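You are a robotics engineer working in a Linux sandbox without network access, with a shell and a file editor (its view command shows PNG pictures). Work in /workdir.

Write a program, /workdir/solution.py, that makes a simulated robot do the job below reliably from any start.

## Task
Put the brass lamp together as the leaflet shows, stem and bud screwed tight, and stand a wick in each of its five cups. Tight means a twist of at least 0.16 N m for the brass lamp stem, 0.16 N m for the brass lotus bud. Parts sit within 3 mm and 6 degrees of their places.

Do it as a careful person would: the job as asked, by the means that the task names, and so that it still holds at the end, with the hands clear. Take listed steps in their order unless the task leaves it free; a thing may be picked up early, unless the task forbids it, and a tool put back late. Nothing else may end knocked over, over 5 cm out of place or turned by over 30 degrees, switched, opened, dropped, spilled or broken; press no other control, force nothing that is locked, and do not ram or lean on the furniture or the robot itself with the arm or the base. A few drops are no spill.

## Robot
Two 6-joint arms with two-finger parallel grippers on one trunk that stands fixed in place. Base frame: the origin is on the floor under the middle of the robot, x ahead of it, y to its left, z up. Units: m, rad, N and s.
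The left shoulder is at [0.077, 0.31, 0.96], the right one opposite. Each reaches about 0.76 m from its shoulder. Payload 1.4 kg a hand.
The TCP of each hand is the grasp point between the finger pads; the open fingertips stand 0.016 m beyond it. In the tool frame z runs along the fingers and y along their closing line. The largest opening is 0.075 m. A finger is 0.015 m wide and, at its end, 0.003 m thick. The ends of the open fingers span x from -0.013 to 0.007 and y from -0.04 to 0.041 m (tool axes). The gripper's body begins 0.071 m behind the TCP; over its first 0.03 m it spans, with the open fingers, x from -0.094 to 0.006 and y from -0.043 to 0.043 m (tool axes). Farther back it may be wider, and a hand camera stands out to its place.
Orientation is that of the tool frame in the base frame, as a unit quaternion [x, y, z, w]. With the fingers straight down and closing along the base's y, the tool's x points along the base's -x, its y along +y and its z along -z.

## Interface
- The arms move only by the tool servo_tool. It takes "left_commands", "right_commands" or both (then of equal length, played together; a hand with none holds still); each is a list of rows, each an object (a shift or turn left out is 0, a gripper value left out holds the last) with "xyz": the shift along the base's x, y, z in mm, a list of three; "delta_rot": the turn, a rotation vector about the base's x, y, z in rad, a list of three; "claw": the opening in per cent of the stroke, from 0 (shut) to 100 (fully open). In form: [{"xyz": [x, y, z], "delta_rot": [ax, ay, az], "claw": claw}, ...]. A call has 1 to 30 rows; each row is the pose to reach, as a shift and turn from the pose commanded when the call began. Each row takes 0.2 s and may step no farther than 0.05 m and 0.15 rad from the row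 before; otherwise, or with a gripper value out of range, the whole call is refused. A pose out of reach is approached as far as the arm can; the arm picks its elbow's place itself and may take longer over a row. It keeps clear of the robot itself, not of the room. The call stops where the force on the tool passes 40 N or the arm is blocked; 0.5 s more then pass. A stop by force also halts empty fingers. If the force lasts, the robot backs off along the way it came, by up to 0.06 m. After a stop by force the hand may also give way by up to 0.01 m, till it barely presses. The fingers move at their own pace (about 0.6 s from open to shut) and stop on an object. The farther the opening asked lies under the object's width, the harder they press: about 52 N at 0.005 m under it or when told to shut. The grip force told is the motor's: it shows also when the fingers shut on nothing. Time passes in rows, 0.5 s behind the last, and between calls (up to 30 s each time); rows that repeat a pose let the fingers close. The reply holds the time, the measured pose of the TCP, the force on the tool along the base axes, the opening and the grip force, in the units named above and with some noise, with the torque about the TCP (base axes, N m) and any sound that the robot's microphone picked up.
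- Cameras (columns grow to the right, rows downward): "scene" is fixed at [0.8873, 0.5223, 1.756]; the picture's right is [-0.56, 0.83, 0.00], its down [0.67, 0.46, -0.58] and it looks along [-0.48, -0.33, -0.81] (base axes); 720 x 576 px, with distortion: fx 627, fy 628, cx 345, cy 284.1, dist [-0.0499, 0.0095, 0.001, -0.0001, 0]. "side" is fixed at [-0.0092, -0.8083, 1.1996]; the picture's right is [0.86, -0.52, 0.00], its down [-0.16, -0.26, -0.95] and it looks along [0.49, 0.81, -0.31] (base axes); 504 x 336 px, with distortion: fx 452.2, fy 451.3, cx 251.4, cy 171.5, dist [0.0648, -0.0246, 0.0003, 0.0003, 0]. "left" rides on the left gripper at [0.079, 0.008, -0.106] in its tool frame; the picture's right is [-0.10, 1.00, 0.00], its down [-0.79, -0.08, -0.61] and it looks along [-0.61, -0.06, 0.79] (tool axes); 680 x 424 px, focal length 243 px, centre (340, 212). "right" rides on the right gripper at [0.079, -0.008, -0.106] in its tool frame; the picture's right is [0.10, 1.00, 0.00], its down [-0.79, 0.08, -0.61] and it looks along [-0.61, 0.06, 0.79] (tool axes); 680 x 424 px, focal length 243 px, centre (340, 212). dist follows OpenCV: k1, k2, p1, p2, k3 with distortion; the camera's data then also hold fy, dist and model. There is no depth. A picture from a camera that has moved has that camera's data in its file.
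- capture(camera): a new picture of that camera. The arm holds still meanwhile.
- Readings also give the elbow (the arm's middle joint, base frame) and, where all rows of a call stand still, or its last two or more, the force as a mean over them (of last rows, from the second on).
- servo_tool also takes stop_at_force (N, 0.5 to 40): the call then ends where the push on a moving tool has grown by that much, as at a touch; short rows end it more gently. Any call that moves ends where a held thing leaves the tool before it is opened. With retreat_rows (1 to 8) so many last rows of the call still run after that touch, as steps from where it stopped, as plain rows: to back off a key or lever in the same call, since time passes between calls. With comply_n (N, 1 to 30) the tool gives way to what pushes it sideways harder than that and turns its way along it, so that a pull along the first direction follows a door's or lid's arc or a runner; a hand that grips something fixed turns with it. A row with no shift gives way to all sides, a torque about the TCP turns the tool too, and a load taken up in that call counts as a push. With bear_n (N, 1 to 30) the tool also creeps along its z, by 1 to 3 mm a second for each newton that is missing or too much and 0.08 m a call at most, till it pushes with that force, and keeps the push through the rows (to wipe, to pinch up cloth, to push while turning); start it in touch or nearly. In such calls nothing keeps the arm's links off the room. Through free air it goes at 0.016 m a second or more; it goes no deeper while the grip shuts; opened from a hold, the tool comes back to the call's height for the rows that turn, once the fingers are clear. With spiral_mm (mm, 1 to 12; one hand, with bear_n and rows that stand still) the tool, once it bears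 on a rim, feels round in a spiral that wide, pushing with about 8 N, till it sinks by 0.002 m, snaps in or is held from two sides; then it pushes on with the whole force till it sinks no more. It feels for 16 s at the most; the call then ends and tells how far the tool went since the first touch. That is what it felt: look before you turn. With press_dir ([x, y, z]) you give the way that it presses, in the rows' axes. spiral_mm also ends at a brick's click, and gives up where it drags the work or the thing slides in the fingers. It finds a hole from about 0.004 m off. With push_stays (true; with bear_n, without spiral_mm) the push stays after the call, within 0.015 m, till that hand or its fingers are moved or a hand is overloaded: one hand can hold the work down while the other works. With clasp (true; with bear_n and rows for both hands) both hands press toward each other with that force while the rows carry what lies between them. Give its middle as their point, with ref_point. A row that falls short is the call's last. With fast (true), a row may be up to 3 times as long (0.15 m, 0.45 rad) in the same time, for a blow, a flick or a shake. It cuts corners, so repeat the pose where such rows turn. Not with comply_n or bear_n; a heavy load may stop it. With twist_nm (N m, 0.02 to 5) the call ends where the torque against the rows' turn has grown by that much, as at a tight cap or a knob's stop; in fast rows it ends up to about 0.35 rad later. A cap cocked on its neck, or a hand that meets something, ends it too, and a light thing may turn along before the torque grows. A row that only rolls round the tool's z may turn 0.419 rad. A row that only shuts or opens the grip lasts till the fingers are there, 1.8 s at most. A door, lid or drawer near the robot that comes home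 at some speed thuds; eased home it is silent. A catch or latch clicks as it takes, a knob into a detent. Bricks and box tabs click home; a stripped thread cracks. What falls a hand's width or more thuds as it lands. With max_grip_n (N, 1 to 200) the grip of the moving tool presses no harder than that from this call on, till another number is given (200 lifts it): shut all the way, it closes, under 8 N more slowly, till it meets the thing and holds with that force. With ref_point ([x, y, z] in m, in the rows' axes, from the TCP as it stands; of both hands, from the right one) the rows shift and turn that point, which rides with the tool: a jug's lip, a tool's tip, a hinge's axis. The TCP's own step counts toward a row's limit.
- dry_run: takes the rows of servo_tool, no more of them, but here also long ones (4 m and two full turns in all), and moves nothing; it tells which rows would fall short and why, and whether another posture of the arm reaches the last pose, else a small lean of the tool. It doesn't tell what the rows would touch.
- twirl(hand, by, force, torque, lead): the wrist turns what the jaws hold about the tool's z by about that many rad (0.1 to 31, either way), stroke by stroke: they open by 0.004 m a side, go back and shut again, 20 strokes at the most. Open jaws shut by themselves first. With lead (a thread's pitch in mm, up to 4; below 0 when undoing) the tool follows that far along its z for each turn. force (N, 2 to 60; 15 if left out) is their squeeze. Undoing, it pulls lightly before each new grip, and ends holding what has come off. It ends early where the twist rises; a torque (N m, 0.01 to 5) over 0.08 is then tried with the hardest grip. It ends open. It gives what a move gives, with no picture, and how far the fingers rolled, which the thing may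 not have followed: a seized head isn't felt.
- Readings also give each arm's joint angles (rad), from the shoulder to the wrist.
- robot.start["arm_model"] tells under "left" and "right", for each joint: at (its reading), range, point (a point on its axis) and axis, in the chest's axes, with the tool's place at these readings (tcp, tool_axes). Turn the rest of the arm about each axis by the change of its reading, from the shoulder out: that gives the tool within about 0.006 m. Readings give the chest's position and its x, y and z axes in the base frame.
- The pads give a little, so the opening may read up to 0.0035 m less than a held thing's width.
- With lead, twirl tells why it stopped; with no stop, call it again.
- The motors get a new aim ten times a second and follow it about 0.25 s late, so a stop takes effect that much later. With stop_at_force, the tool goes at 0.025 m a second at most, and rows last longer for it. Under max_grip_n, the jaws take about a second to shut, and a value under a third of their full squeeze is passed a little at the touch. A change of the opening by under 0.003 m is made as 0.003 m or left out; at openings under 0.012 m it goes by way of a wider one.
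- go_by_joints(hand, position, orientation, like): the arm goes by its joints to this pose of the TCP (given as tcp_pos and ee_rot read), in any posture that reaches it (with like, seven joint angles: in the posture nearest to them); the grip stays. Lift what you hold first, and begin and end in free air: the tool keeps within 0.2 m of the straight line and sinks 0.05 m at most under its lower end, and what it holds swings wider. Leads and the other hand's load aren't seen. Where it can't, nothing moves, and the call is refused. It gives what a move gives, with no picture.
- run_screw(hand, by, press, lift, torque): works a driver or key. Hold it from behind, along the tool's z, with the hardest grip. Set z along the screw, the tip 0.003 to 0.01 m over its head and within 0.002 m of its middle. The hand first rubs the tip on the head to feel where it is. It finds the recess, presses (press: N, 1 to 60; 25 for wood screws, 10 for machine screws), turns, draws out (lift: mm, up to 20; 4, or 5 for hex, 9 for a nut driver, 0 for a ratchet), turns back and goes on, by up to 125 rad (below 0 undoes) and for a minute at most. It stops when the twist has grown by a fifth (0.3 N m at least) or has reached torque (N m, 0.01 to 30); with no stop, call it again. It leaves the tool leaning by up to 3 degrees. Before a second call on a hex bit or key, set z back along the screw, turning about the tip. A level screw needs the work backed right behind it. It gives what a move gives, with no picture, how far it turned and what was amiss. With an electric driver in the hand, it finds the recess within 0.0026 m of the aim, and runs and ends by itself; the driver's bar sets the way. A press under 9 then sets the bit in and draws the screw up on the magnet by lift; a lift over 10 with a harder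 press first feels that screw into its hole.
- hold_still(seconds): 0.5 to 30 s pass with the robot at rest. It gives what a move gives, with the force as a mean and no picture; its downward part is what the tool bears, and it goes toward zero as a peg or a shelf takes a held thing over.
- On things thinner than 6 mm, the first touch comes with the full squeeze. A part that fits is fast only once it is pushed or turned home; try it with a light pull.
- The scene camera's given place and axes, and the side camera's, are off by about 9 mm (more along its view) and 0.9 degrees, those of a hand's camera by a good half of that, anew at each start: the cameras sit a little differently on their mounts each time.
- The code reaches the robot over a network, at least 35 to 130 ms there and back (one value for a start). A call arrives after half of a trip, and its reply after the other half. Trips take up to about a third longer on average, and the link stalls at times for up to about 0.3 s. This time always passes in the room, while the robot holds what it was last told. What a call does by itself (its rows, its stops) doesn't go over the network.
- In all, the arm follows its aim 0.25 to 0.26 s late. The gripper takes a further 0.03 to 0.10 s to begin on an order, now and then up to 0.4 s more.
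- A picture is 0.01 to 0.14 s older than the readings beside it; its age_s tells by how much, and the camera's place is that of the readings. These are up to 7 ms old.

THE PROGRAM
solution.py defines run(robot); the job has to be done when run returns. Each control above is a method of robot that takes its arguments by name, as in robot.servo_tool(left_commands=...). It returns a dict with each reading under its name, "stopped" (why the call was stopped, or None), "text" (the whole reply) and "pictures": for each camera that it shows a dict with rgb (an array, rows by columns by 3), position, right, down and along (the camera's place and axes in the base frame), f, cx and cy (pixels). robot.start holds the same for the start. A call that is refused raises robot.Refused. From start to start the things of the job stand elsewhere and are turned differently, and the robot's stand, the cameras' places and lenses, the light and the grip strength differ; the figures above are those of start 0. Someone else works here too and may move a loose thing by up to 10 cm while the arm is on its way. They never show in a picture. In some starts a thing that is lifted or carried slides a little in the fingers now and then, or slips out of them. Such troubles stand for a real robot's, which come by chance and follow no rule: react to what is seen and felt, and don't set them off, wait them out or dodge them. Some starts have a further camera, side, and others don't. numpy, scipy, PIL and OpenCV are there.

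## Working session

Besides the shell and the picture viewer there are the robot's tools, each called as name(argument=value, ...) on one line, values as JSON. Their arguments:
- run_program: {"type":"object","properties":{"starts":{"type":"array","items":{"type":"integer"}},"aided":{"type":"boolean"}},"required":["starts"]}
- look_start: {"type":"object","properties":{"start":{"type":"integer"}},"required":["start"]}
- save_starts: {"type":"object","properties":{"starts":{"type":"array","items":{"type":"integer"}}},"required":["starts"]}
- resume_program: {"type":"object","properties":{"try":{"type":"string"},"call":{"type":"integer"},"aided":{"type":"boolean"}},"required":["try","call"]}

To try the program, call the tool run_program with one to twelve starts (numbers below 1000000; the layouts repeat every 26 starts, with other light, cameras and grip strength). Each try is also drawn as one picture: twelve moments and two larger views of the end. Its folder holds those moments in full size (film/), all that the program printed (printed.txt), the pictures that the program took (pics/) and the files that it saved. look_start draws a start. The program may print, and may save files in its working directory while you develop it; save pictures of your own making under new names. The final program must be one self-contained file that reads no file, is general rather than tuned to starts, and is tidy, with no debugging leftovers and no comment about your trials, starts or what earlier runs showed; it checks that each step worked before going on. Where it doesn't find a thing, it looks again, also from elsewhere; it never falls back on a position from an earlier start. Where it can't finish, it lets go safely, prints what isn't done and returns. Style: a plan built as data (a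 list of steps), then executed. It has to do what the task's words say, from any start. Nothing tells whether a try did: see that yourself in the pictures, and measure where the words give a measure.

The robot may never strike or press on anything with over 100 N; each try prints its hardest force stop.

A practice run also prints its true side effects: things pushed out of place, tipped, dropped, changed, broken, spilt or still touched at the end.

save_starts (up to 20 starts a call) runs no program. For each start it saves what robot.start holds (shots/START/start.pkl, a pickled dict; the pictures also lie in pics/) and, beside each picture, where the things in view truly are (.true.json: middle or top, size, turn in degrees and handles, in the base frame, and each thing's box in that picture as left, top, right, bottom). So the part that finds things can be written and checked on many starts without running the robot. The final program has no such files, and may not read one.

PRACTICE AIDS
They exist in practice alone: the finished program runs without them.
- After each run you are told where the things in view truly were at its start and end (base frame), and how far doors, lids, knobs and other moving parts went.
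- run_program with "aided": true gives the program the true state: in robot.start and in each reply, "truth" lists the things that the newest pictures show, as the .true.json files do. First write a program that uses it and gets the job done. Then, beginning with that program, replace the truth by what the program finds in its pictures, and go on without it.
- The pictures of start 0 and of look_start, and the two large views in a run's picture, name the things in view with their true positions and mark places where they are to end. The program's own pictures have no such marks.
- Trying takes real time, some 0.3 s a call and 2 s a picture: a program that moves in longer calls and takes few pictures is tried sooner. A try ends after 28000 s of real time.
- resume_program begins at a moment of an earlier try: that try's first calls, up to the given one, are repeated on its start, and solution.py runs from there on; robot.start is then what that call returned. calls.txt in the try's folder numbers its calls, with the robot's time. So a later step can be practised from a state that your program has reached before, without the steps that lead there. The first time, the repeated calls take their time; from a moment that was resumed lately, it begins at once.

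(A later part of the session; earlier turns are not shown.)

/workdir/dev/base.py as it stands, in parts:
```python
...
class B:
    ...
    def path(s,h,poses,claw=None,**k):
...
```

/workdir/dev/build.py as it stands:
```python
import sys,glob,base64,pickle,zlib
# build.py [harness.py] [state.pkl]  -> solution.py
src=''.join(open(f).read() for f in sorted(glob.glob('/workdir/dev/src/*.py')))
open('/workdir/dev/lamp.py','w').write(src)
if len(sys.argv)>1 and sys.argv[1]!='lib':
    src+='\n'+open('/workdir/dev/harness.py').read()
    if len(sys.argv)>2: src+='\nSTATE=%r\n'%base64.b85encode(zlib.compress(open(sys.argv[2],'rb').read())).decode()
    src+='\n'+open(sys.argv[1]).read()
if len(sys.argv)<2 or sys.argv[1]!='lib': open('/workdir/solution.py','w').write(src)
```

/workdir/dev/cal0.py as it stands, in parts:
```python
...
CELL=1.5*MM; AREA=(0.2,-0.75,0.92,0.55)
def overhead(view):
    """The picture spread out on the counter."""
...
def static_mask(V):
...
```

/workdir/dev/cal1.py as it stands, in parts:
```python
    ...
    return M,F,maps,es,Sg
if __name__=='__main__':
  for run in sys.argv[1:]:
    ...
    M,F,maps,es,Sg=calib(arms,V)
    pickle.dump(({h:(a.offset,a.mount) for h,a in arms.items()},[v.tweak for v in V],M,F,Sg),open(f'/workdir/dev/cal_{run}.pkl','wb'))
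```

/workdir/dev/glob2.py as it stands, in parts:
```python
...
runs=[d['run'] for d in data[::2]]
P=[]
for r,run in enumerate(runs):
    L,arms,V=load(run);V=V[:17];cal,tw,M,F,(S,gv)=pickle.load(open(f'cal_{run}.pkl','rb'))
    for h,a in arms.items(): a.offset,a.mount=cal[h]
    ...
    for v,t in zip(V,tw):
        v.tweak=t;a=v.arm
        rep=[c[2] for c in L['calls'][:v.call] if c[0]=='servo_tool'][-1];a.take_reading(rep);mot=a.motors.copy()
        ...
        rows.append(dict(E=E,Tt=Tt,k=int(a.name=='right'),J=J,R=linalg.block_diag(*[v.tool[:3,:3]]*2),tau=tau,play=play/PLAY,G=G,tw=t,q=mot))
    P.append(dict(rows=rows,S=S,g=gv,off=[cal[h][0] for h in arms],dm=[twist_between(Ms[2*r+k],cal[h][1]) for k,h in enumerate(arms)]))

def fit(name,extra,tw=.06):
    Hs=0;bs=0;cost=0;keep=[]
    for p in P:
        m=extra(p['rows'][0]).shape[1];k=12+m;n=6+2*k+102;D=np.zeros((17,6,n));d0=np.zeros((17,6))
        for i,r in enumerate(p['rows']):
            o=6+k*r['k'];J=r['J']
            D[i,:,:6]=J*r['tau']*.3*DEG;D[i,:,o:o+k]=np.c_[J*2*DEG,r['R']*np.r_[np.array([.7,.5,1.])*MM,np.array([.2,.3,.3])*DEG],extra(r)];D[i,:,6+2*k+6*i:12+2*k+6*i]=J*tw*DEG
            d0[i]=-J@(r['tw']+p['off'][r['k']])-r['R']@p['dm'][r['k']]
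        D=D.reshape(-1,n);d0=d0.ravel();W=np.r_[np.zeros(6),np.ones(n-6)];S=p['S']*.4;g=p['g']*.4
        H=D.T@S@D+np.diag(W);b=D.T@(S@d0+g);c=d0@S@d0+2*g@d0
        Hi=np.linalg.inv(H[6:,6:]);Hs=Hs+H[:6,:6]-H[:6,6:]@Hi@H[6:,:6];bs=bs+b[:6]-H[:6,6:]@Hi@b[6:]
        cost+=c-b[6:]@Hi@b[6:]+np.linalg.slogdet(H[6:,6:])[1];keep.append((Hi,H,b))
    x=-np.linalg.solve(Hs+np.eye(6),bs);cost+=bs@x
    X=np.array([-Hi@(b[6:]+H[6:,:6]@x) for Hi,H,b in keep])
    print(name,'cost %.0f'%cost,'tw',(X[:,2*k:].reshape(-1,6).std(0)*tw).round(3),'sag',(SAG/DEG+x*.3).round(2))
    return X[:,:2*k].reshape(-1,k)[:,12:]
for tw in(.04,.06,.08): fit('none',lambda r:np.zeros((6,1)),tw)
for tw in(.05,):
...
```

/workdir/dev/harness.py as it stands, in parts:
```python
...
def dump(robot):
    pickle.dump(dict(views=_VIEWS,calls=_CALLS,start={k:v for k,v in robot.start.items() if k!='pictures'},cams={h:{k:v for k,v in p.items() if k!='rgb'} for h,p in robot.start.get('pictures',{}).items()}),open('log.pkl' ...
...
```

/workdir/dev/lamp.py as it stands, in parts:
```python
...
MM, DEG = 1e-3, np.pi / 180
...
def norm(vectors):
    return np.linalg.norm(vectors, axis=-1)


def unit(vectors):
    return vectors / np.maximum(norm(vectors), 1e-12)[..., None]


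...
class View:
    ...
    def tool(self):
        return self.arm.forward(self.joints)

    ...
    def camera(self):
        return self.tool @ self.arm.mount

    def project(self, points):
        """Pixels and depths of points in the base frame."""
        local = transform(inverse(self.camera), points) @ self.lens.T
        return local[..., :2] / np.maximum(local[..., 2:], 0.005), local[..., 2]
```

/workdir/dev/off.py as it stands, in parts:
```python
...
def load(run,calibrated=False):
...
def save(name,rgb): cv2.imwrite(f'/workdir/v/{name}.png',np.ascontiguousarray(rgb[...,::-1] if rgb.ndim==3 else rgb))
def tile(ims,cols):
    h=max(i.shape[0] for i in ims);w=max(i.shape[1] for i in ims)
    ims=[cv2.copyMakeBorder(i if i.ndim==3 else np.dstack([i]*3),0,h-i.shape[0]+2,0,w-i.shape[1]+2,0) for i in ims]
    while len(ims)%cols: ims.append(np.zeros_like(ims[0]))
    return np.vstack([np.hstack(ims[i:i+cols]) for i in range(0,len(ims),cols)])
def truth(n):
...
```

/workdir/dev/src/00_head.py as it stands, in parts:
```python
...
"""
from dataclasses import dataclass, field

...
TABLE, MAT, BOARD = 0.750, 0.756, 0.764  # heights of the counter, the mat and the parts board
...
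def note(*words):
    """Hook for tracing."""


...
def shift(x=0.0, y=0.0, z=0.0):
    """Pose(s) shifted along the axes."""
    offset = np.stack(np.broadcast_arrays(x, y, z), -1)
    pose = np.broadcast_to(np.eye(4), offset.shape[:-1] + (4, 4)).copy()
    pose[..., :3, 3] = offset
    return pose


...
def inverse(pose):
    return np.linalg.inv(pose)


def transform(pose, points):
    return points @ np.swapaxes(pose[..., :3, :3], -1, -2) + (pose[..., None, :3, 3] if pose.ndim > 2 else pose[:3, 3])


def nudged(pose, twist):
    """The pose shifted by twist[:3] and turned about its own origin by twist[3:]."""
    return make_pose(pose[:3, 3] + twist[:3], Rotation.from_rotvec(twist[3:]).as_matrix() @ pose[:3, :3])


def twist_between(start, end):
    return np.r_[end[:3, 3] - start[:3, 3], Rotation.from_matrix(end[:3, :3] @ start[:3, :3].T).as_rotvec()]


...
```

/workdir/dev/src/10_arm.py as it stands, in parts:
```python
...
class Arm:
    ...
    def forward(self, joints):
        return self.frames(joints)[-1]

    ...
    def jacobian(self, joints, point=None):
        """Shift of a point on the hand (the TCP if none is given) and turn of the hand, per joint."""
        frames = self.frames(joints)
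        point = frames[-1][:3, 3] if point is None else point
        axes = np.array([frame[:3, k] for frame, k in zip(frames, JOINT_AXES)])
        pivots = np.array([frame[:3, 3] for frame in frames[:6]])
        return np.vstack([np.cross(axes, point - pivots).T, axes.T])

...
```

```bash
cd /workdir/dev && python3 - <<'EOF'
s=open('glob2.py').read()
s=s[:s.index('for tw in(.04')]
s+='''
X=fit('base',lambda r:r['E'][:,:2]*.3*DEG,.05);print((X.reshape(-1,4)*.3).round(2).T)
X=fit('base+pos',lambda r:np.c_[r['E'][:,:2]*.3*DEG,r['Tt'][:,:3]*2*MM],.05);print((X.reshape(-1,10)).round(1).T)
X=fit('base+twist',lambda r:np.c_[r['E'][:,:2]*.3*DEG,r['E'][:,3:]*.1*DEG],.05)
for run in runs[:6]:
    L=pickle.load(open(f'/workdir/runs/{run}/log.pkl','rb'));print(L['start']['chest position'],np.array(L['start']['chest axes']).ravel())
'''
open('glob3.py','w').write(s)
EOF
python3 glob3.py
```

```text
base cost 4285 tw [0.05  0.027 0.025 0.029 0.035 0.035] sag [ 0.    0.04 -0.01  0.3   1.33  0.08]
[[ 0.17  0.06  0.15  0.04 -0.11  0.2   0.13  0.14  0.2   0.08  0.11  0.04  0.03  0.5 ]
 [-0.71 -0.69 -0.16 -0.59  0.19 -0.49 -0.8  -0.44  0.11 -0.37 -0.59 -0.56 -0.54 -0.16]
 [ 0.07  0.12  0.07  0.05  0.03  0.07  0.03 -0.01  0.07  0.24  0.09  0.09  0.02 -0.17]
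 [-0.3  -0.58 -0.19 -0.5   0.46 -0.7  -0.37 -0.29 -0.23 -0.43 -0.69 -0.57 -0.76 -0.22]]
base+pos cost 4211 tw [0.049 0.025 0.02  0.024 0.032 0.034] sag [ 0.    0.04 -0.01  0.27  1.36  0.09]
[[ 0.6  0.2  0.5  0.1 -0.2  0.8  0.5  0.5  0.7  0.2  0.4  0.1  0.1  1.7]
 [-2.4 -2.3 -0.5 -2.  -0.2 -1.6 -2.6 -1.4  0.4 -1.2 -1.9 -1.9 -1.9 -0.7]
 [-0.   0.1  0.  -0.  -0.2  0.   0.1 -0.   0.1  0.2  0.2  0.1 -0.1 -0.2]
 [-0.5 -0.5 -0.1  0.1 -0.3  0.8  0.2  0.3 -0.1 -0.6  0.3 -0.2  0.1  1. ]
 [-0.4 -0.1 -0.3  0.2 -1.1 -0.4 -0.6 -0.3 -1.  -0.3 -0.3 -0.1 -0.1  0.4]
 [ 0.1  0.4  0.2  0.2  0.1  0.3  0.1 -0.   0.2  0.7  0.3  0.3  0.1 -0.4]
 [-1.1 -2.  -0.6 -1.7  0.7 -2.4 -1.3 -1.  -0.7 -1.4 -2.3 -1.9 -2.6 -0.9]
 [ 0.  -0.1 -0.   0.   0.2 -0.  -0.1  0.  -0.1 -0.2 -0.2 -0.1  0.1  0.2]
 [ 0.5  0.5  0.1 -0.1  0.3 -0.8 -0.2 -0.3  0.1  0.6 -0.3  0.2 -0.1 -1. ]
 [-0.8 -0.8  0.1 -0.7 -2.5 -0.6 -0.3 -0.   0.8  1.   0.2  0.  -0.7 -1.7]]
base+twist cost 4267 tw [0.047 0.026 0.024 0.027 0.031 0.03 ] sag [ 0.    0.04 -0.01  0.3   1.35  0.08]
[-0.0, -0.0001, 0.96] [ 1. -0.  0.  0.  1.  0.  0.  0.  1.]
[0.0, 0.0001, 0.96] [ 1. -0.  0.  0.  1.  0.  0.  0.  1.]
[-0.0, 0.0, 0.96] [ 1. -0.  0.  0.  1.  0.  0.  0.  1.]
[-0.0001, 0.0, 0.96] [ 1. -0.  0.  0.  1.  0.  0.  0.  1.]
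[0.0, -0.0, 0.9601] [ 1. -0.  0.  0.  1.  0.  0.  0.  1.]
[0.0, 0.0, 0.9602] [ 1. -0.  0.  0.  1.  0.  0.  0.  1.]
```

```bash
cd /workdir/dev && cat > /tmp/a.py <<'EOF'
import sys;sys.path.insert(0,'/workdir/dev')
from off import *
from cal0 import *
ims=[]
for run in('007_start12','007_start0','007_start17','007_start9'):
    L,arms,V=load(run);V=V[:17];static_mask(V);cal,tw,M,F,_=pickle.load(open(f'cal_{run}.pkl','rb'))
    for h,a in arms.items(): a.offset,a.mount=cal[h]
    for v,t in zip(V,tw): v.tweak=t
    maps=[overhead(v) for v in V];w=np.array([m['seen']/np.maximum(m['blur'],1e-4)**4 for m in maps])+1e-9
    im=(sum(m['rgb']*x[...,None] for m,x in zip(maps,w) )/w.sum(0)[...,None]).clip(0,255).astype(np.uint8)
    cams=np.array([v.camera for v in V])
    for X,rad in((M,2),(F,1)):
        pair=X[:,:2].astype(int);eye=cams[pair,:3,3];d=unit(np.einsum('nkij,nkj->nki',cams[pair,:3,:3],X[:,2:8].reshape(-1,2,3)))
        N=np.cross(d[:,0],d[:,1]);t=(np.cross(eye[:,1]-eye[:,0],d[:,1])*N).sum(1)/(N*N).sum(1);P=eye[:,0]+t[:,None]*d[:,0]
        gap=abs(((eye[:,1]-eye[:,0])*unit(N)).sum(1))
        for p in P[(norm(N)>.3)&(gap<.001)&(abs(P[:,2]-.755)<.015)]:
            c=cv2.applyColorMap(np.uint8([[np.clip((p[2]-.75)/.006*128+128,0,255)]]),cv2.COLORMAP_JET)[0,0][::-1]
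            cv2.circle(im,(int((p[1]-AREA[1])/CELL+np.random.randn()*3),int((p[0]-AREA[0])/CELL+np.random.randn()*3)),rad,c.tolist(),-1)
    ims.append(im[:380])
save('a',tile(ims,2))
EOF
python3 /tmp/a.py
```

```text
(no output)
```

View /workdir/v/a.png

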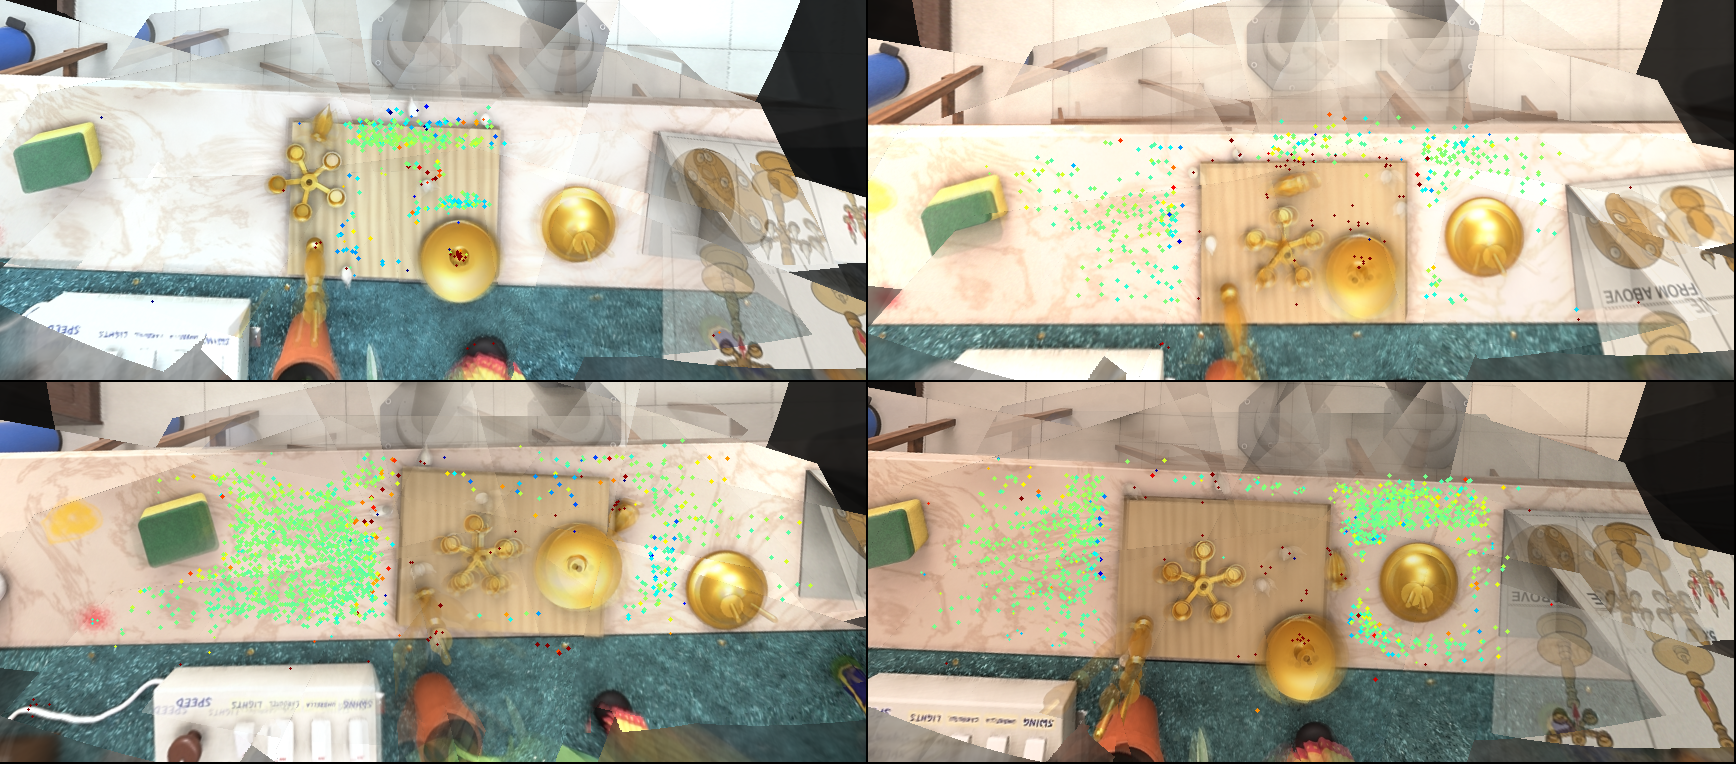

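```bash
cd /workdir/dev && cat >> off.py <<'EOF'
import os
RUNS=['006_start4','006_start6']+sorted(os.path.basename(r) for r in glob.glob('/workdir/runs/007*'))
def num(run): return int(run.split('start')[1])
EOF
cat > /tmp/a.py <<'EOF'
import sys;sys.path.insert(0,'/workdir/dev')
from off import *
from cal0 import *
ims=[]
for run in RUNS:
    L,arms,V=load(run);V=V[:17];static_mask(V);cal,tw,M,F,_=pickle.load(open(f'cal_{run}.pkl','rb'))
    for h,a in arms.items(): a.offset,a.mount=cal[h]
    for v,t in zip(V,tw): v.tweak=t
    T=truth(num(run));get=lambda n:[c for nm,c,_,_ in T if n in nm]
    stem=get('stem')[0]
    for h in arms:
      o=run[9:]+h[0]+' '
      vs=[v for v in V if v.arm.name==h]
      wb=np.array([np.median(v.rgb[~ndimage.binary_dilation(v.clear,iterations=14)],0) for v in vs]);o+='grip %s '%wb.mean(0).round().astype(int)
      for nm,pts in(('table',[[stem[0]-.1,stem[1]-.12,.75],[get('foot')[0][0]-.08,get('foot')[0][1],.75]]),('board',[[stem[0]-.13,stem[1]+.13,.764]]),('brass',[stem,get('dish')[0]+[.03,0,0]]),('wick',[p-[0,0,.004] for p in get('wick')])):
        cs=[]
        for v,w in zip(vs,wb):
            px,z=v.project(np.array(pts))
            for p,zz in zip(px.round().astype(int),z):
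                if .05<zz<.4 and 3<p[0]<676 and 3<p[1]<420 and v.clear[p[1],p[0]]:
                    c=v.rgb[p[1]-1:p[1]+2,p[0]-1:p[0]+2].mean((0,1));b=c/w;cs.append([c[1],100*np.log(b[0]/b[1]),100*np.log(b[1]/b[2])])
        o+='%s %-14s '%(nm,np.median(cs,0).round().astype(int) if cs else '')
      if h=='right' or run[9:] in('0','12'): print(o)
    for c in get('wick'):
        best=min([(z[0],p[0],v) for v in V for p,z in [v.project(c[None])] if z[0]>.05 and 20<p[0,0]<660 and 20<p[0,1]<404 and v.clear[int(p[0,1]),int(p[0,0])]],key=lambda x:norm(x[2].camera[:3,3]-c),default=None)
        ims.append(cv2.resize(cv2.getRectSubPix(best[2].rgb,(56,56),tuple(best[1])),None,fx=2,fy=2,interpolation=cv2.INTER_CUBIC) if best else np.zeros((112,112,3),np.uint8))
save('a',tile(ims,15))
EOF
python3 /tmp/a.py
```

```text
4r grip [74 69 64] table [185   7   7]  board [169  12  23]  brass [166  19  90]  wick [160   6   8]  
6r grip [76 70 66] table [182   9   9]  board [159  11  24]  brass [173  -6  22]  wick [126  11  23]  
0l grip [91 87 83] table [255  -4  -3]  board [201  10  24]  brass [236   2  68]  wick [254  -4   1]  
0r grip [97 90 85] table [238  -1   5]  board [199   9  23]  brass [229   4  68]  wick [254  -7  -3]  
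1r grip [82 78 75] table [189  11   9]  board [161  12  27]  brass [129  28  87]  wick [169   6   8]  
12l grip [72 70 69] table [228   4   5]  board [184  12  24]  brass [193  16  84]  wick [204   1   5]  
12r grip [83 89 94] table [245   7   7]  board [205  11  23]  brass [187 -19   1]  wick [204   7   6]  
14r grip [80 78 74] table [202   8   8]  board [179  12  25]  brass [140   9  56]  wick [140  11  21]  
17r grip [76 74 72] table [189  10   9]  board [176  12  21]  brass [139  22  85]  wick [123   8  10]  
2r grip [86 74 68] table [195   7  11]  board [156  13  28]  brass [122  28 101]  wick [155   6  10]  
25r grip [74 72 71] table [176  11   6]  board [156  11  24]  brass [132  21  82]  wick [158   7  11]  
3r grip [74 73 74] table [196   9   9]  board [157  12  25]  brass [144  14  77]  wick [140  13  25]  
5r grip [79 73 71] table [202   7   9]  board [175  10  23]  brass [141  22  74]  wick [133  11  22]  
7r grip [81 76 72] table [175  10   9]  board [162  13  26]  brass [135  24  87]  wick [97  4  9]     
8r grip [72 68 69] table [162  11  11]  board [134  13  28]  brass [157  21  93]  wick [143   5  13]  
9r grip [76 68 64] table [189   6  10]  board [154  11  26]  brass [ 82 -36   1]  wick [149  11  26]  
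```

View /workdir/v/a.png

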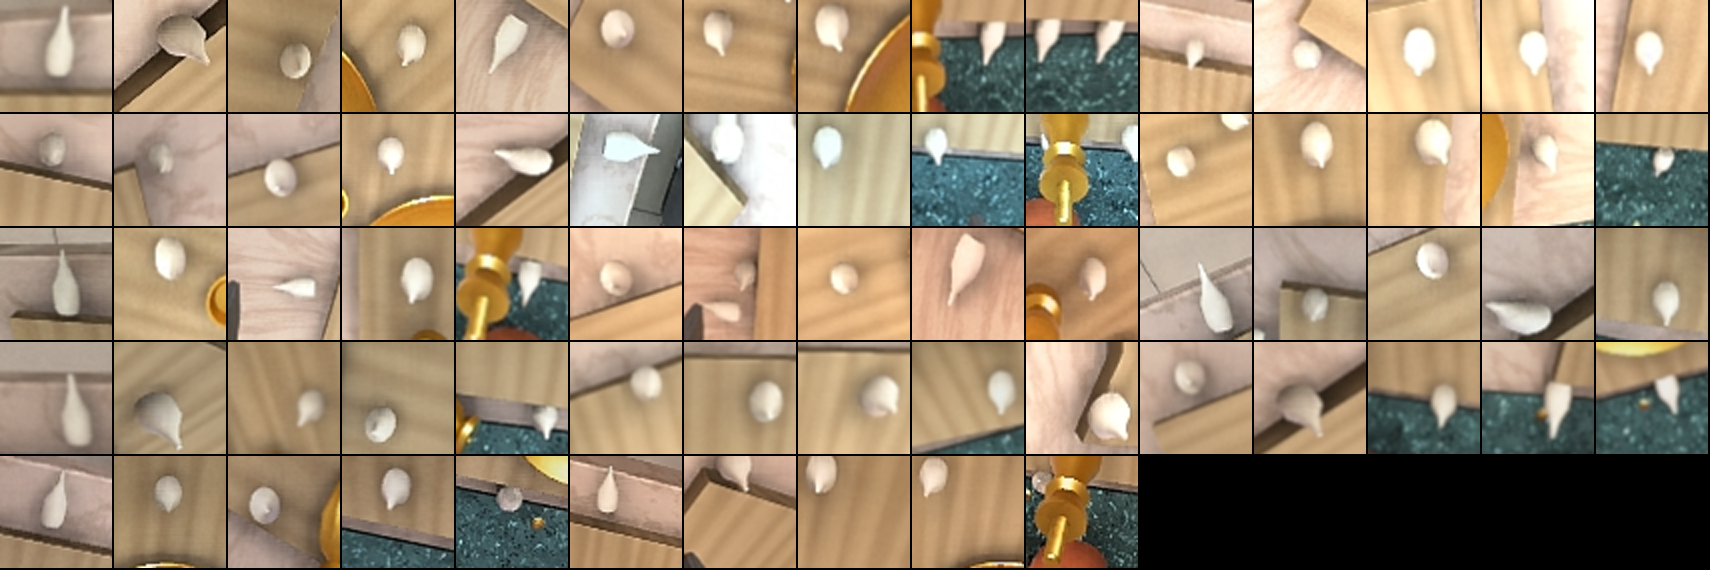

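```bash
cd /workdir/dev && cat > src/20_view.py <<'EOF'


# ---------------------------------------------------------------- pictures

# The right gripper in its tool frame, in mm; the left one mirrors it.  On a finger, y counts
# outward from the pad.
FINGER_TIP = [(7, 0, 16), (7, 2.5, 16), (-7, 0, 16), (-7, 2.5, 16), (-14, 0, 10), (7, 7.8, -13), (7, 0, -13), (-29, 0, -13)]
FINGER_ROOT = [(7, 7.8, -13), (7, 0, -13), (-29, 0, -13), (7, 24.5, -54), (7, 25, -72), (7, 0, -72), (-62, 0, -66),
               (-62, 25, -72)]
CARRIAGE = [(x, y, z) for x in (7, -30) for y in (25, -43) for z in (-64, -74)]
HOUSING = [(x, y, z) for x in (6, -94) for y in (43, -43) for z in (-71, -135)]
FINGER_EDGES = [((-17.0, 0.95, 6), (-37.4, 0.95, -26), (-1, 0, 1)),  # from, to, outward
                ((6.65, 4.25, 6), (6.75, 8.1, -15), (0, 1, 0)),
                ((6.9, 11.8, -23), (7.05, 21.75, -47), (0, 1, 0))]
CARRIAGE_EDGE = ((6.75, -24, -64.25), (6.75, -36, -64.25), (0, 0, 1))


def on_finger(points, finger, opening):
    """Tool-frame places of points that ride on the finger at +y (1) or -y (-1)."""
    return (np.asarray(points, float) * MM + (0, opening / 2, 0)) * (1, finger, 1)


def smooth(image, sigma):
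    return cv2.GaussianBlur(image.astype(np.float32), (0, 0), sigma)


def sample(image, pixels):
    """The image's values between its pixels."""
    flat = np.asarray(pixels, np.float32).reshape(-1, 2)
    grid = np.pad(flat, ((0, -len(flat) % 512 + 512), (0, 0))).reshape(-1, 512, 2)
    values = cv2.remap(image, grid, None, cv2.INTER_LINEAR, borderMode=cv2.BORDER_REPLICATE)
    return values.reshape((-1,) + image.shape[2:])[:len(flat)].reshape(np.shape(pixels)[:-1] + image.shape[2:])


def paint_hull(mask, pixels, value=1):
    corners = cv2.convexHull(np.int32(np.clip(pixels, -2000, 2000).reshape(-1, 2) * 8))
    cv2.fillConvexPoly(mask, corners, value, cv2.LINE_8, 3)


def peaks(curves):
    """Place (in samples) and height of each curve's highest point."""
    rows, top = np.arange(len(curves)), curves[:, 1:-1].argmax(1) + 1
    left, middle, right = (curves[rows, top + k] for k in (-1, 0, 1))
    return top + np.clip(0.5 * (left - right) / np.minimum(left - 2 * middle + right, -1e-9), -1, 1), middle


class View:
    """A hand camera's picture together with the state of the arm that took it."""

    def __init__(self, arm, picture):
        self.arm, self.rgb, self.width = arm, np.asarray(picture["rgb"]), arm.width
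        self.lens = np.array([[picture["f"], 0, picture["cx"] - 0.5], [0, picture["f"], picture["cy"] - 0.5], [0, 0, 1]])
        self.reading = arm.joints - arm.offset
        self.tweak = np.zeros(6)
        self.update()

    def update(self):
        """Take over the arm's present calibration."""
        self.joints = self.reading + self.arm.offset + self.tweak
        self.tool = self.arm.forward(self.joints)
        self.camera = self.tool @ self.arm.mount
        self.eye, self.matrix = self.camera[:3, 3], self.lens @ inverse(self.camera)[:3]

    def project(self, points):
        """Pixels of points in the base frame; those behind the camera land outside the picture."""
        local = points @ self.matrix[:, :3].T + self.matrix[:, 3]
        return np.where(local[..., 2:] > 0.005, local[..., :2] / np.maximum(local[..., 2:], 0.005), -999)

    def silhouette(self, *bodies):
        """Mask of convex bodies given in the tool frame."""
        mask = np.zeros(self.rgb.shape[:2], np.uint8)
        for body in bodies:
            paint_hull(mask, self.project(transform(self.tool, body)))
        return mask

    def finger_mask(self, finger):
        return self.silhouette(*(on_finger(body, finger, self.width) for body in (FINGER_TIP, FINGER_ROOT)))

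    @cached_property
    def clear(self):
        """1 where the picture shows something else than the gripper."""
        gripper = self.silhouette(on_finger(CARRIAGE, self.arm.side, self.width), np.array(HOUSING) * MM)
        mask = 1 - cv2.dilate(gripper | self.finger_mask(1) | self.finger_mask(-1), np.ones((5, 5)))
        return np.pad(mask[2:-2, 2:-2], 2)

    def shows(self, pixels):
        return sample(self.clear, np.round(pixels)) > 0

    @cached_property
    def colour(self):
        """Log colours with the grey gripper taken as neutral: brightness, redness and yellowness."""
        grey = np.median(self.rgb[-60:, 260:420], (0, 1)) + 6
        red, green, blue = np.moveaxis(np.log((smooth(self.rgb, 0.6) + 6) / grey), 2, 0)
        return np.dstack([(red + green + blue) / 3, red - green, green - blue]).astype(np.float32)
EOF
cat > src/30_calibration.py <<'EOF'


# ---------------------------------------------------------------- calibration

MOUNT_DOUBT = np.r_[[4.5 * MM] * 3, [0.35 * DEG] * 3]
CELL, CORNER, CELLS = 1.5 * MM, np.array([0.2, -0.7, TABLE]), (800, 330)  # the map of the counter


def find_fingers(arm, views):
    """Place the hand's camera by the outline of its fingers; gives the weights of that place."""
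    image = smooth(np.mean([view.rgb for view in views], (0, 3)), 0.7)
    edges = [(edge, finger) for edge in FINGER_EDGES for finger in (-1, 1)] + [(CARRIAGE_EDGE, arm.side)]
    line = lambda shifted: np.concatenate([on_finger(np.linspace(*edge[:2], 12) + shifted(*np.array(edge)), finger, views[0].width)
                                           for edge, finger in edges])
    points, ahead, outside = line(lambda a, b, out: 0), line(lambda a, b, out: unit(b - a)), line(lambda a, b, out: out)

    def project(places, mount):
        local = transform(inverse(mount), places) @ views[0].lens.T
        return local[..., :2] / local[..., 2:]

    nominal = arm.mount
    normals = unit(project(ahead, nominal) - project(points, nominal))[:, ::-1] * (1, -1)
    normals *= np.sign(((project(outside, nominal) - project(points, nominal)) * normals).sum(1))[:, None]
    shifts = np.mgrid[-18:19:1.5, -12:13, -18:19:1.5].reshape(3, -1).T * MM
    trials = project(points - shifts[:, None], nominal)
    rise = sample(image, trials + 2.5 * normals) - sample(image, trials - 2.5 * normals)
    arm.mount = shift(*shifts[np.clip(rise, -30, 30).sum(1).argmax()]) @ nominal
    for reach in (5, 3, 2, 2):
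        pixels, steps = project(points, arm.mount), np.arange(-reach, reach + 0.1, 0.5)
        across = pixels[:, None] + steps[:, None] * normals[:, None]
        place, height = peaks(sample(image, across + 0.7 * normals[:, None]) - sample(image, across - 0.7 * normals[:, None]))
        miss = place / 2 - reach
        slope = np.array([((project(points, nudged(arm.mount, 1e-5 * e)) - pixels) * normals).sum(1) / 1e-5 for e in np.eye(6)])
        weighted = slope * (height > 6) / (1 + (2 * miss / reach) ** 2) / 0.4 ** 2
        weights = weighted @ slope.T + np.diag(MOUNT_DOUBT ** -2)
        pull = weighted @ miss - twist_between(nominal, arm.mount) / MOUNT_DOUBT ** 2
        arm.mount = nudged(arm.mount, np.linalg.solve(weights, pull))
    return weights


def rays_through(view, pixels):
    return unit(np.c_[pixels, np.ones(len(pixels))] @ np.linalg.inv(view.lens).T)


def match_features(views):
    """Rows of two view numbers, a ray in each view toward the same feature, and their doubt."""
    detector, features, rows = cv2.SIFT_create(2000, contrastThreshold=0.02), [], []
    for view in views:
        grey = np.uint8(smooth(view.rgb.mean(2), 0.5))
        keys, words = detector.detectAndCompute(grey, cv2.erode(view.clear, np.ones((9, 9))))
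        features.append((rays_through(view, np.array([key.pt for key in keys]) - 0.25),
                         np.sqrt(words / words.sum(1, keepdims=True)), np.array([key.size for key in keys])))
    for (i, (rays, words, sizes)), (j, (other_rays, other_words, other_sizes)) in combinations(enumerate(features), 2):
        gaps = 1 - words @ other_words.T
        best, (least, second) = gaps.argmin(1), np.partition(gaps, 1, 1)[:, :2].T
        for k in np.flatnonzero((gaps.argmin(0)[best] == np.arange(len(best))) & (least < 0.5 * second)):
            rows.append([i, j, *rays[k], *other_rays[best[k]], 0.7e-3 + 0.115e-3 * (sizes[k] + other_sizes[best[k]])])
    return np.reshape(rows, (-1, 9))


def spread_out(view, half):
    """The counter's grain as seen from above, where a patch of it is in view, and its blur."""
    ground = np.array([[0, CELL, CORNER[0]], [CELL, 0, CORNER[1]], [0, 0, CORNER[2]], [0, 0, 1]])
    cols, rows = np.meshgrid(*(np.arange(2 * count) / 2 - 0.25 for count in CELLS))
    places = CORNER + CELL * np.dstack([rows, cols, 0 * rows])
    pixels = view.project(places)
    shrink = lambda image: cv2.resize(np.float32(image), CELLS, interpolation=cv2.INTER_AREA)
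    bright, _, yellow = np.moveaxis(shrink(sample(view.colour, pixels)), 2, 0)
    rays = places[::2, ::2] - view.eye
    blur = rays @ view.camera[:3, 2] * norm(rays) / -rays[..., 2] / view.lens[0, 0]
    bare = (shrink(view.shows(pixels)) == 1) & (blur < 3.2 * MM) & (smooth(yellow, 1) < 0.17) & (bright > 0.25)
    bare = cv2.erode(np.uint8(bare), np.ones((7, 7)))
    average = lambda sigma: smooth(bright * bare, sigma) / (smooth(bare, sigma) + 1e-6)
    grain = np.clip(average(1) - average(4), -0.06, 0.06) * bare
    return grain, cv2.blur(np.float32(bare), (2 * half + 1,) * 2) > 0.97, blur, view.matrix @ ground


def match_counter(views, reach, half=13, step=14):
    """Rows as from match_features, for patches of the bare counter."""
    maps, rows = [spread_out(view, half) for view in views], []
    for (i, (grain, bare, blur, warp)), (j, (other, other_bare, other_blur, other_warp)) in combinations(enumerate(maps), 2):
        wide, grid = half + reach, np.zeros_like(bare)
        grid[wide + 5 * i % step:-wide:step, wide + 5 * j % step:-wide:step] = True
        for row, col in np.argwhere(grid & bare & other_bare):
            cut = lambda image, size: image[row - size:row + size + 1, col - size:col + size + 1]
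            scores = cv2.matchTemplate(cut(other, wide), cut(grain, half), cv2.TM_CCOEFF_NORMED)
            _, top, _, (x, y) = cv2.minMaxLoc(scores)
            if top < 0.6 or not 0 < min(x, y) <= max(x, y) < 2 * reach:
                continue
            near = scores[y - 1:y + 2, x - 1:x + 2]
            skew = (near[0, 2] + near[2, 0] - near[0, 0] - near[2, 2]) / 4
            bend = np.array([[3 * top - near[1].sum(), skew], [skew, 3 * top - near[:, 1].sum()]])
            if np.linalg.eigvalsh(bend)[0] > 0.015:
                found = np.linalg.solve(2 * bend, [near[1, 2] - near[1, 0], near[2, 1] - near[0, 1]]) + (col + x - reach, row + y - reach)
                rows.append([i, j, *np.linalg.solve(views[i].lens, warp @ (col, row, 1)),
                             *np.linalg.solve(views[j].lens, other_warp @ (*found, 1)),
                             0.1 * MM + 0.15 * np.hypot(blur[row, col], other_blur[row, col])])
    return np.reshape(rows, (-1, 9))


def feature_misses(eyes, rays):
    """The angle by which two rays fail to meet."""
    across = np.cross((eyes[:, 1] - eyes[:, 0])[:, None], rays)
    return (across[:, 0] * rays[:, 1]).sum(1, keepdims=True) / np.sqrt((across ** 2).sum((1, 2)))[:, None]


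def counter_misses(eyes, rays):
    """How far apart two rays strike the counter."""
    spots = eyes + rays * (TABLE - eyes[..., 2:]) / rays[..., 2:]
    return (spots[:, 0] - spots[:, 1])[:, :2]


def calibrate(arms, views):
    """Find the joints' offsets and the cameras' mounts that make the views agree."""
    mounts = [(find_fingers(arm, [view for view in views if view.arm is arm]), arm.mount) for arm in arms]
    priors = linalg.block_diag(*[linalg.block_diag(np.eye(6) / (2 * DEG) ** 2, weights) for weights, _ in mounts],
                               np.eye(6 * len(views)) / (0.05 * DEG) ** 2)

    def adjust(evidence, tolerance):
        cameras = np.array([view.camera for view in views])
        moves = np.zeros((len(views), 6, len(priors)))
        for i, view in enumerate(views):
            first = 12 * arms.index(view.arm)
            moves[i, :, first:first + 6] = moves[i, :, 24 + 6 * i:30 + 6 * i] = view.arm.jacobian(view.joints, view.eye)
            moves[i, :, first + 6:first + 12] = linalg.block_diag(view.tool[:3, :3], view.tool[:3, :3])
        moves = moves.reshape(-1, len(priors))
        state = [np.r_[arm.offset, twist_between(mount, arm.mount)] for arm, (_, mount) in zip(arms, mounts)]
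        weights, pull = priors, priors @ np.concatenate(state + [view.tweak for view in views])
        for misses, rows in evidence:
            pairs = rows[:, :2].astype(int)
            eyes = cameras[pairs, :3, 3]
            rays = np.einsum("nkij,nkj->nki", cameras[pairs, :3, :3], rows[:, 2:8].reshape(-1, 2, 3))
            miss = misses(eyes, rays) / rows[:, 8:]
            slope = np.zeros(miss.shape + (6 * len(views),))
            for k, nudge in enumerate(1e-6 * np.eye(12).reshape(12, 2, 6)):
                moved = misses(eyes + nudge[:, :3], rays + np.cross(nudge[:, 3:], rays)) / rows[:, 8:]
                slope[np.arange(len(rows)), :, 6 * pairs[:, k // 6] + k % 6] = (moved - miss) / 1e-6
            trust = np.repeat(0.2 / (1 + (norm(miss) / tolerance) ** 2) ** 2, miss.shape[1])
            slope = slope.reshape(miss.size, len(moves)) @ moves
            weights, pull = weights + (slope.T * trust) @ slope, pull + slope.T @ (trust * miss.ravel())
        step = -np.linalg.solve(weights, pull).reshape(-1, 6)
        for k, arm in enumerate(arms):
            arm.offset, arm.mount = arm.offset + step[2 * k], nudged(arm.mount, step[2 * k + 1])
        for view, tweak in zip(views, step[4:]):
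            view.tweak = view.tweak + tweak
            view.update()
        note("adjust", tolerance, len(miss), (norm(miss) < 2).sum())
        return weights

    for view in views:
        view.update()
    features = (feature_misses, match_features(views))
    for tolerance in np.geomspace(60, 2.5, 16):
        adjust([features], tolerance)
    for reach, tolerances in ((8, (8, 6, 4, 3, 2.5)), (3, (2.5,) * 3)):
        patches = (counter_misses, match_counter(views, reach))
        for tolerance in tolerances:
            weights = adjust([features, patches], tolerance)
    return features, patches, weights
EOF
sed -i 's/^from dataclasses import dataclass, field/from dataclasses import dataclass, field\nfrom functools import cached_property\nfrom itertools import combinations/' src/00_head.py
python3 build.py lib && cat > cal2.py <<'EOF'
from off import *
def one(run):
    L,arms,V=load(run);V=V[:17];nom={h:a.mount.copy() for h,a in arms.items()};log=[];lamp.note=lambda *w:log.append(w)
    t=time.time();F,M,W=calibrate(list(arms.values()),V);sd=np.sqrt(np.diag(np.linalg.inv(W)))
    o='%s %.0fs %s %s %s'%(run[9:],time.time()-t,log[15][2:],log[20][2:],log[-1][2:])
    o=o.replace('np.int64','')
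    for k,(h,a) in enumerate(arms.items()):
        m=twist_between(nom[h],a.mount);o+='\n    %s %s %s sd %s %s'%((a.offset/DEG).round(2),(m[:3]/MM).round(1),(m[3:]/DEG).round(2),(sd[12*k+2:12*k+4]/DEG).round(2),(sd[12*k+6:12*k+9]/MM).round(1))
    pickle.dump(({h:(a.offset,a.mount) for h,a in arms.items()},[v.tweak for v in V],M[1],F[1]),open(f'/workdir/dev/cal_{run}.pkl','wb'))
    return o
if __name__=='__main__':
    from multiprocessing import Pool
    for o in Pool(2).map(one,sys.argv[1:] or RUNS): print(o)
EOF
cat >> off.py <<'EOF'
def loadc(run):
    L,arms,V=load(run);c=pickle.load(open(f'/workdir/dev/cal_{run}.pkl','rb'))
    for h,a in arms.items(): a.offset,a.mount=c[0][h]
    for v,t in zip(V,c[1]): v.tweak=t
    for v in V: v.update()
    return L,arms,V
EOF
OMP_NUM_THREADS=1 OPENBLAS_NUM_THREADS=1 python3 cal2.py
```

```text
4 9s (1602, (1148)) (1929, (1731)) (1954, (1797))
    [-0.86  0.46 -0.84  1.66  2.01  3.04] [ 5.9  3.4 -9.8] [-0.58 -0.36  0.03] sd [0.24 0.14] [0.2 0.5 0.1]
    [ 0.44 -0.23 -0.13  1.15 -0.63  2.11] [ 1.5 -2.1 -3.8] [ 0.18 -0.51 -0.31] sd [0.15 0.09] [0.1 0.4 0.1]
6 10s (2016, (1398)) (1940, (1782)) (1940, (1775))
    [ 1.15  0.07  0.32  4.    0.36 -0.71] [ 3.9  2.1 -5.1] [-0.06 -0.56  0.28] sd [0.21 0.13] [0.1 0.4 0.1]
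    [ 1.87  0.37 -0.89  2.   -1.29 -1.64] [-1.   1.4 -4.2] [-0.33 -0.4  -0.36] sd [0.16 0.09] [0.1 0.4 0.1]
0 9s (1969, (1333)) (1396, (1220)) (1455, (1288))
    [-0.38 -0.34 -0.3  -0.76  0.56 -2.35] [-3.3  4.9  2.9] [0.1  0.02 0.26] sd [0.2  0.13] [0.1 0.4 0.1]
    [ 0.34 -0.55 -0.06 -0.71 -0.99 -1.35] [-2.9  2.7  1.8] [-0.21  0.11 -0.16] sd [0.15 0.09] [0.1 0.4 0.1]
1 9s (1471, (1052)) (1779, (1633)) (1765, (1671))
    [-0.71 -0.25  0.11 -0.27 -0.69 -0.4 ] [ 0.  -0.8 -1.4] [ 0.37 -0.27  0.52] sd [0.23 0.14] [0.1 0.4 0.1]
    [-0.25 -0.3   0.3   1.43 -1.68  0.91] [-1.8  1.7  6.3] [-0.43 -0.41 -0.05] sd [0.15 0.09] [0.1 0.4 0.1]
12 9s (2066, (1464)) (1674, (1429)) (1803, (1612))
    [-2.68  0.31 -1.47 -3.29  0.98  0.93] [ 6.6 -4.2 -2.5] [ 0.31 -1.07  0.06] sd [0.21 0.13] [0.1 0.5 0.1]
    [-1.97 -0.52 -0.44  2.22 -0.78  2.14] [-2.4  2.  -3.3] [ 0.37 -0.02  0.06] sd [0.13 0.09] [0.1 0.4 0.1]
14 10s (2055, (1533)) (2475, (2297)) (2409, (2285))
    [ 0.12 -0.24  0.21  1.35  1.21 -2.12] [ 4.1 -3.6 -2.5] [ 0.57 -0.46  0.23] sd [0.21 0.13] [0.1 0.4 0.1]
    [ 0.64 -0.2  -0.18  0.83 -0.81  3.9 ] [2.4 0.3 0.6] [-0.25 -0.04 -0.25] sd [0.14 0.08] [0.1 0.4 0.1]
17 10s (1709, (1238)) (2195, (1982)) (2156, (1997))
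    [ 0.3  -0.32  0.12  0.88  1.45  0.26] [ 6.8 -1.2 -5.2] [-0.12  0.01  0.55] sd [0.23 0.14] [0.1 0.5 0.1]
    [ 0.59 -0.23 -0.38 -0.78  0.96  0.44] [ 2.7 -2.6 -4.7] [ 0.15  0.07 -0.55] sd [0.14 0.09] [0.1 0.4 0.1]
2 9s (1397, (970)) (1798, (1617)) (1788, (1660))
    [-0.01 -0.56  0.52  0.38  0.53  1.58] [ 2.2  0.7 -1.9] [ 0.37 -0.32 -0.05] sd [0.24 0.14] [0.1 0.4 0.1]
    [-0.22 -0.53 -0.24  1.22  0.76  3.6 ] [ 1.8 -3.8 -7.1] [-0.01 -0.12  0.07] sd [0.14 0.09] [0.1 0.4 0.1]
25 9s (1498, (1078)) (1751, (1611)) (1832, (1756))
    [ 0.53  0.06 -0.84 -1.44  0.91 -0.41] [-5.5  4.2 -0. ] [ 0.14 -0.13  0.15] sd [0.26 0.15] [0.1 0.4 0.1]
    [ 0.65 -0.64 -0.97 -3.03  1.07 -2.22] [  9.7   0.1 -10.6] [0.21 0.24 0.04] sd [0.15 0.09] [0.1 0.4 0.1]
3 9s (1647, (1208)) (1607, (1468)) (1642, (1516))
    [ 1.9  -0.31  0.11  2.13  1.53 -0.73] [ 2.3 -2.8  8.4] [0.03 0.2  0.01] sd [0.17 0.11] [0.1 0.4 0.1]
    [ 2.97 -0.72 -0.33 -3.47 -1.31 -0.57] [-4.9 -1.6  2.6] [-0.41 -0.53 -0.08] sd [0.16 0.09] [0.1 0.4 0.1]
5 9s (1492, (1090)) (1799, (1664)) (1885, (1809))
    [ 1.4  -0.3  -0.01  0.84  1.69  1.96] [-1.2 -0.1  9.4] [-0.19 -0.18  0.72] sd [0.25 0.15] [0.1 0.4 0.1]
    [ 1.91 -0.08 -0.99 -2.91 -0.54  5.38] [ 2.  -2.2  0.4] [-0.11 -0.59 -0.25] sd [0.14 0.09] [0.1 0.4 0.1]
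7 10s (1734, (1272)) (1640, (1491)) (1727, (1597))
    [ 0.6  -0.07 -0.61  0.26  0.95  3.14] [ 9.1 -0.8  1.6] [-0.12 -0.16  0.45] sd [0.23 0.14] [0.1 0.5 0.1]
    [ 1.02 -0.27 -0.77 -2.16  0.1   1.33] [2.1 4.7 7.5] [ 0.35 -0.24 -0.12] sd [0.15 0.09] [0.1 0.4 0.1]
8 8s (1738, (1327)) (1641, (1557)) (1712, (1609))
    [-1.15 -0.05 -0.23  0.84  2.02 -2.82] [ 5.6 -1.1  0.5] [ 0.51 -0.49 -0.06] sd [0.22 0.12] [0.1 0.4 0.1]
    [-0.09 -0.15  0.14  1.59 -0.72  0.72] [ 4.1 -2.9 -1.9] [-0.14  0.2  -0.11] sd [0.14 0.08] [0.1 0.4 0.1]
9 8s (1942, (1350)) (1746, (1602)) (1747, (1621))
    [-1.96 -0.37 -0.07 -1.91 -1.67 -2.19] [-4.4 -3.5  8.3] [0.04 0.31 0.52] sd [0.2  0.13] [0.1 0.4 0.1]
    [-2.24  0.03  0.05  4.24 -0.82 -2.58] [-3.  -4.9  1.7] [-0.54 -0.09 -0.55] sd [0.13 0.08] [0.1 0.4 0.1]
```

```bash
cd /workdir/dev && python3 - <<'EOF'
s=open('glob2.py').read()
s=s.replace("cal,tw,M,F,(S,gv)=pickle.load(open(f'cal_{run}.pkl','rb'))","cal,tw,M,F=pickle.load(open(f'cal_{run}.pkl','rb'))")
s=s.replace("v.tweak=t;a=v.arm","v.tweak=t;a=v.arm;v.update()")
s=s.replace("    P.append(dict(","""    cameras=np.array([v.camera for v in V]);S=0;gv=0
    for misses,X in((feature_misses,F),(counter_misses,M)):
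        pairs=X[:,:2].astype(int);eyes=cameras[pairs,:3,3];rays=np.einsum("nkij,nkj->nki",cameras[pairs,:3,:3],X[:,2:8].reshape(-1,2,3))
        miss=misses(eyes,rays)/X[:,8:];slope=np.zeros(miss.shape+(102,))
        for k,nd in enumerate(1e-6*np.eye(12).reshape(12,2,6)): slope[np.arange(len(X)),:,6*pairs[:,k//6]+k%6]=(misses(eyes+nd[:,:3],rays+np.cross(nd[:,3:],rays))/X[:,8:]-miss)/1e-6
        tr=np.repeat(.5/(1+(norm(miss)/2.5)**2)**2,miss.shape[1]);slope=slope.reshape(-1,102);S=S+(slope.T*tr)@slope;gv=gv+slope.T@(tr*miss.ravel())
    P.append(dict(""")
s=s[:s.index('for tw in(.04')].replace("[.7,.5,1.]","[.3,.4,.3]")
s+='''
fit('none',lambda r:np.zeros((6,1)),.05)
X=fit('base',lambda r:r['E'][:,:2]*.3*DEG,.05);print((X.reshape(-1,4)*.3).round(2).T)
X=fit('twist',lambda r:r['E']*.15*DEG,.05);print(X[::2].mean(0).round(1),X[1::2].mean(0).round(1),X.std(0).round(1),sep='\\n')
X=fit('len',lambda r:r['Tt']*.7*MM,.05);print(X[::2].mean(0).round(1),X[1::2].mean(0).round(1),X.std(0).round(1),sep='\\n')
fit('sin',lambda r:np.c_[r['J']*np.sin(r['q']),r['J']*np.cos(r['q'])]*.15*DEG,.05)
X=fit('play',lambda r:r['J']*r['play']*.04*DEG,.05);print(X.mean(0)*.04,X.std(0)*.04)
X=fit('sag',lambda r:r['J']*r['tau']*np.array([0,.1,.1,1,1,1])*.15*DEG,.05)
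'''
open('glob3.py','w').write(s)
EOF
python3 glob3.py
```

```text
none cost 5218 tw [0.057 0.041 0.033 0.038 0.062 0.04 ] sag [ 0.    0.05 -0.14  0.31  0.95  0.08]
base cost 4365 tw [0.053 0.027 0.027 0.032 0.04  0.039] sag [ 0.    0.04 -0.05  0.33  1.33  0.14]
[[ 0.17  0.08  0.09  0.02  0.16  0.14  0.1   0.09  0.05  0.07  0.07  0.03  0.07  0.41]
 [-0.74 -0.74 -0.31 -0.57 -0.65 -0.61 -0.92 -0.49 -0.47 -0.45 -0.67 -0.59 -0.5  -0.23]
 [ 0.05  0.1   0.07  0.07 -0.02  0.07  0.05 -0.03  0.08  0.27  0.07  0.09  0.02 -0.16]
 [-0.35 -0.53 -0.32 -0.53 -0.56 -0.71 -0.48 -0.34 -0.26 -0.48 -0.73 -0.61 -0.78 -0.3 ]]
twist cost 4484 tw [0.048 0.029 0.026 0.03  0.036 0.032] sag [ 0.    0.04 -0.06  0.3   1.36  0.13]
[ 0.8 -1.9 -0.   0.2  0.  -0.  -0.3 -0.   0.8 -0.2  0.   0.3  0.1  0.   0.   0.  -0.  -0. ]
[ 0.2 -2.6  0.   0.7  0.   0.  -0.1  0.  -0.6  0.4  0.   0.4 -0.  -0.  -0.3 -0.   0.1 -0. ]
[0.6 0.8 0.  0.7 0.1 0.  0.4 0.  0.8 0.4 0.  0.6 0.2 0.1 0.3 0.  0.4 0.1]
len cost 5095 tw [0.053 0.035 0.026 0.026 0.059 0.039] sag [ 0.    0.06 -0.11  0.32  0.98  0.07]
[ 0.  -0.4 -0.  -0.6 -0.1 -0.  -0.  -0.1 -0.3 -0.1 -0.1 -0.  -0.1 -0.1 -0.1 -0.1  0.3  0.2]
[-0.   0.4  0.2  0.1  0.   0.2 -0.   0.  -0.7  0.2  0.   0.   0.6  0.  -0.1  0.6 -0.3  0.1]
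[0.  0.7 0.5 0.5 0.2 0.5 0.  0.2 0.6 0.4 0.2 0.1 0.4 0.2 0.2 0.4 0.5 0.3]
sin cost 5127 tw [0.047 0.036 0.026 0.031 0.058 0.034] sag [ 0.    0.04 -0.15  0.34  0.95  0.02]
play cost 5171 tw [0.052 0.037 0.028 0.033 0.058 0.036] sag [ 0.    0.05 -0.14  0.31  0.93  0.08]
[ 0.004 -0.013 -0.012 -0.01  -0.01   0.007] [0.026 0.019 0.019 0.021 0.037 0.027]
sag cost 5182 tw [0.056 0.038 0.028 0.032 0.061 0.04 ] sag [ 0.    0.05 -0.14  0.31  0.97  0.07]
```

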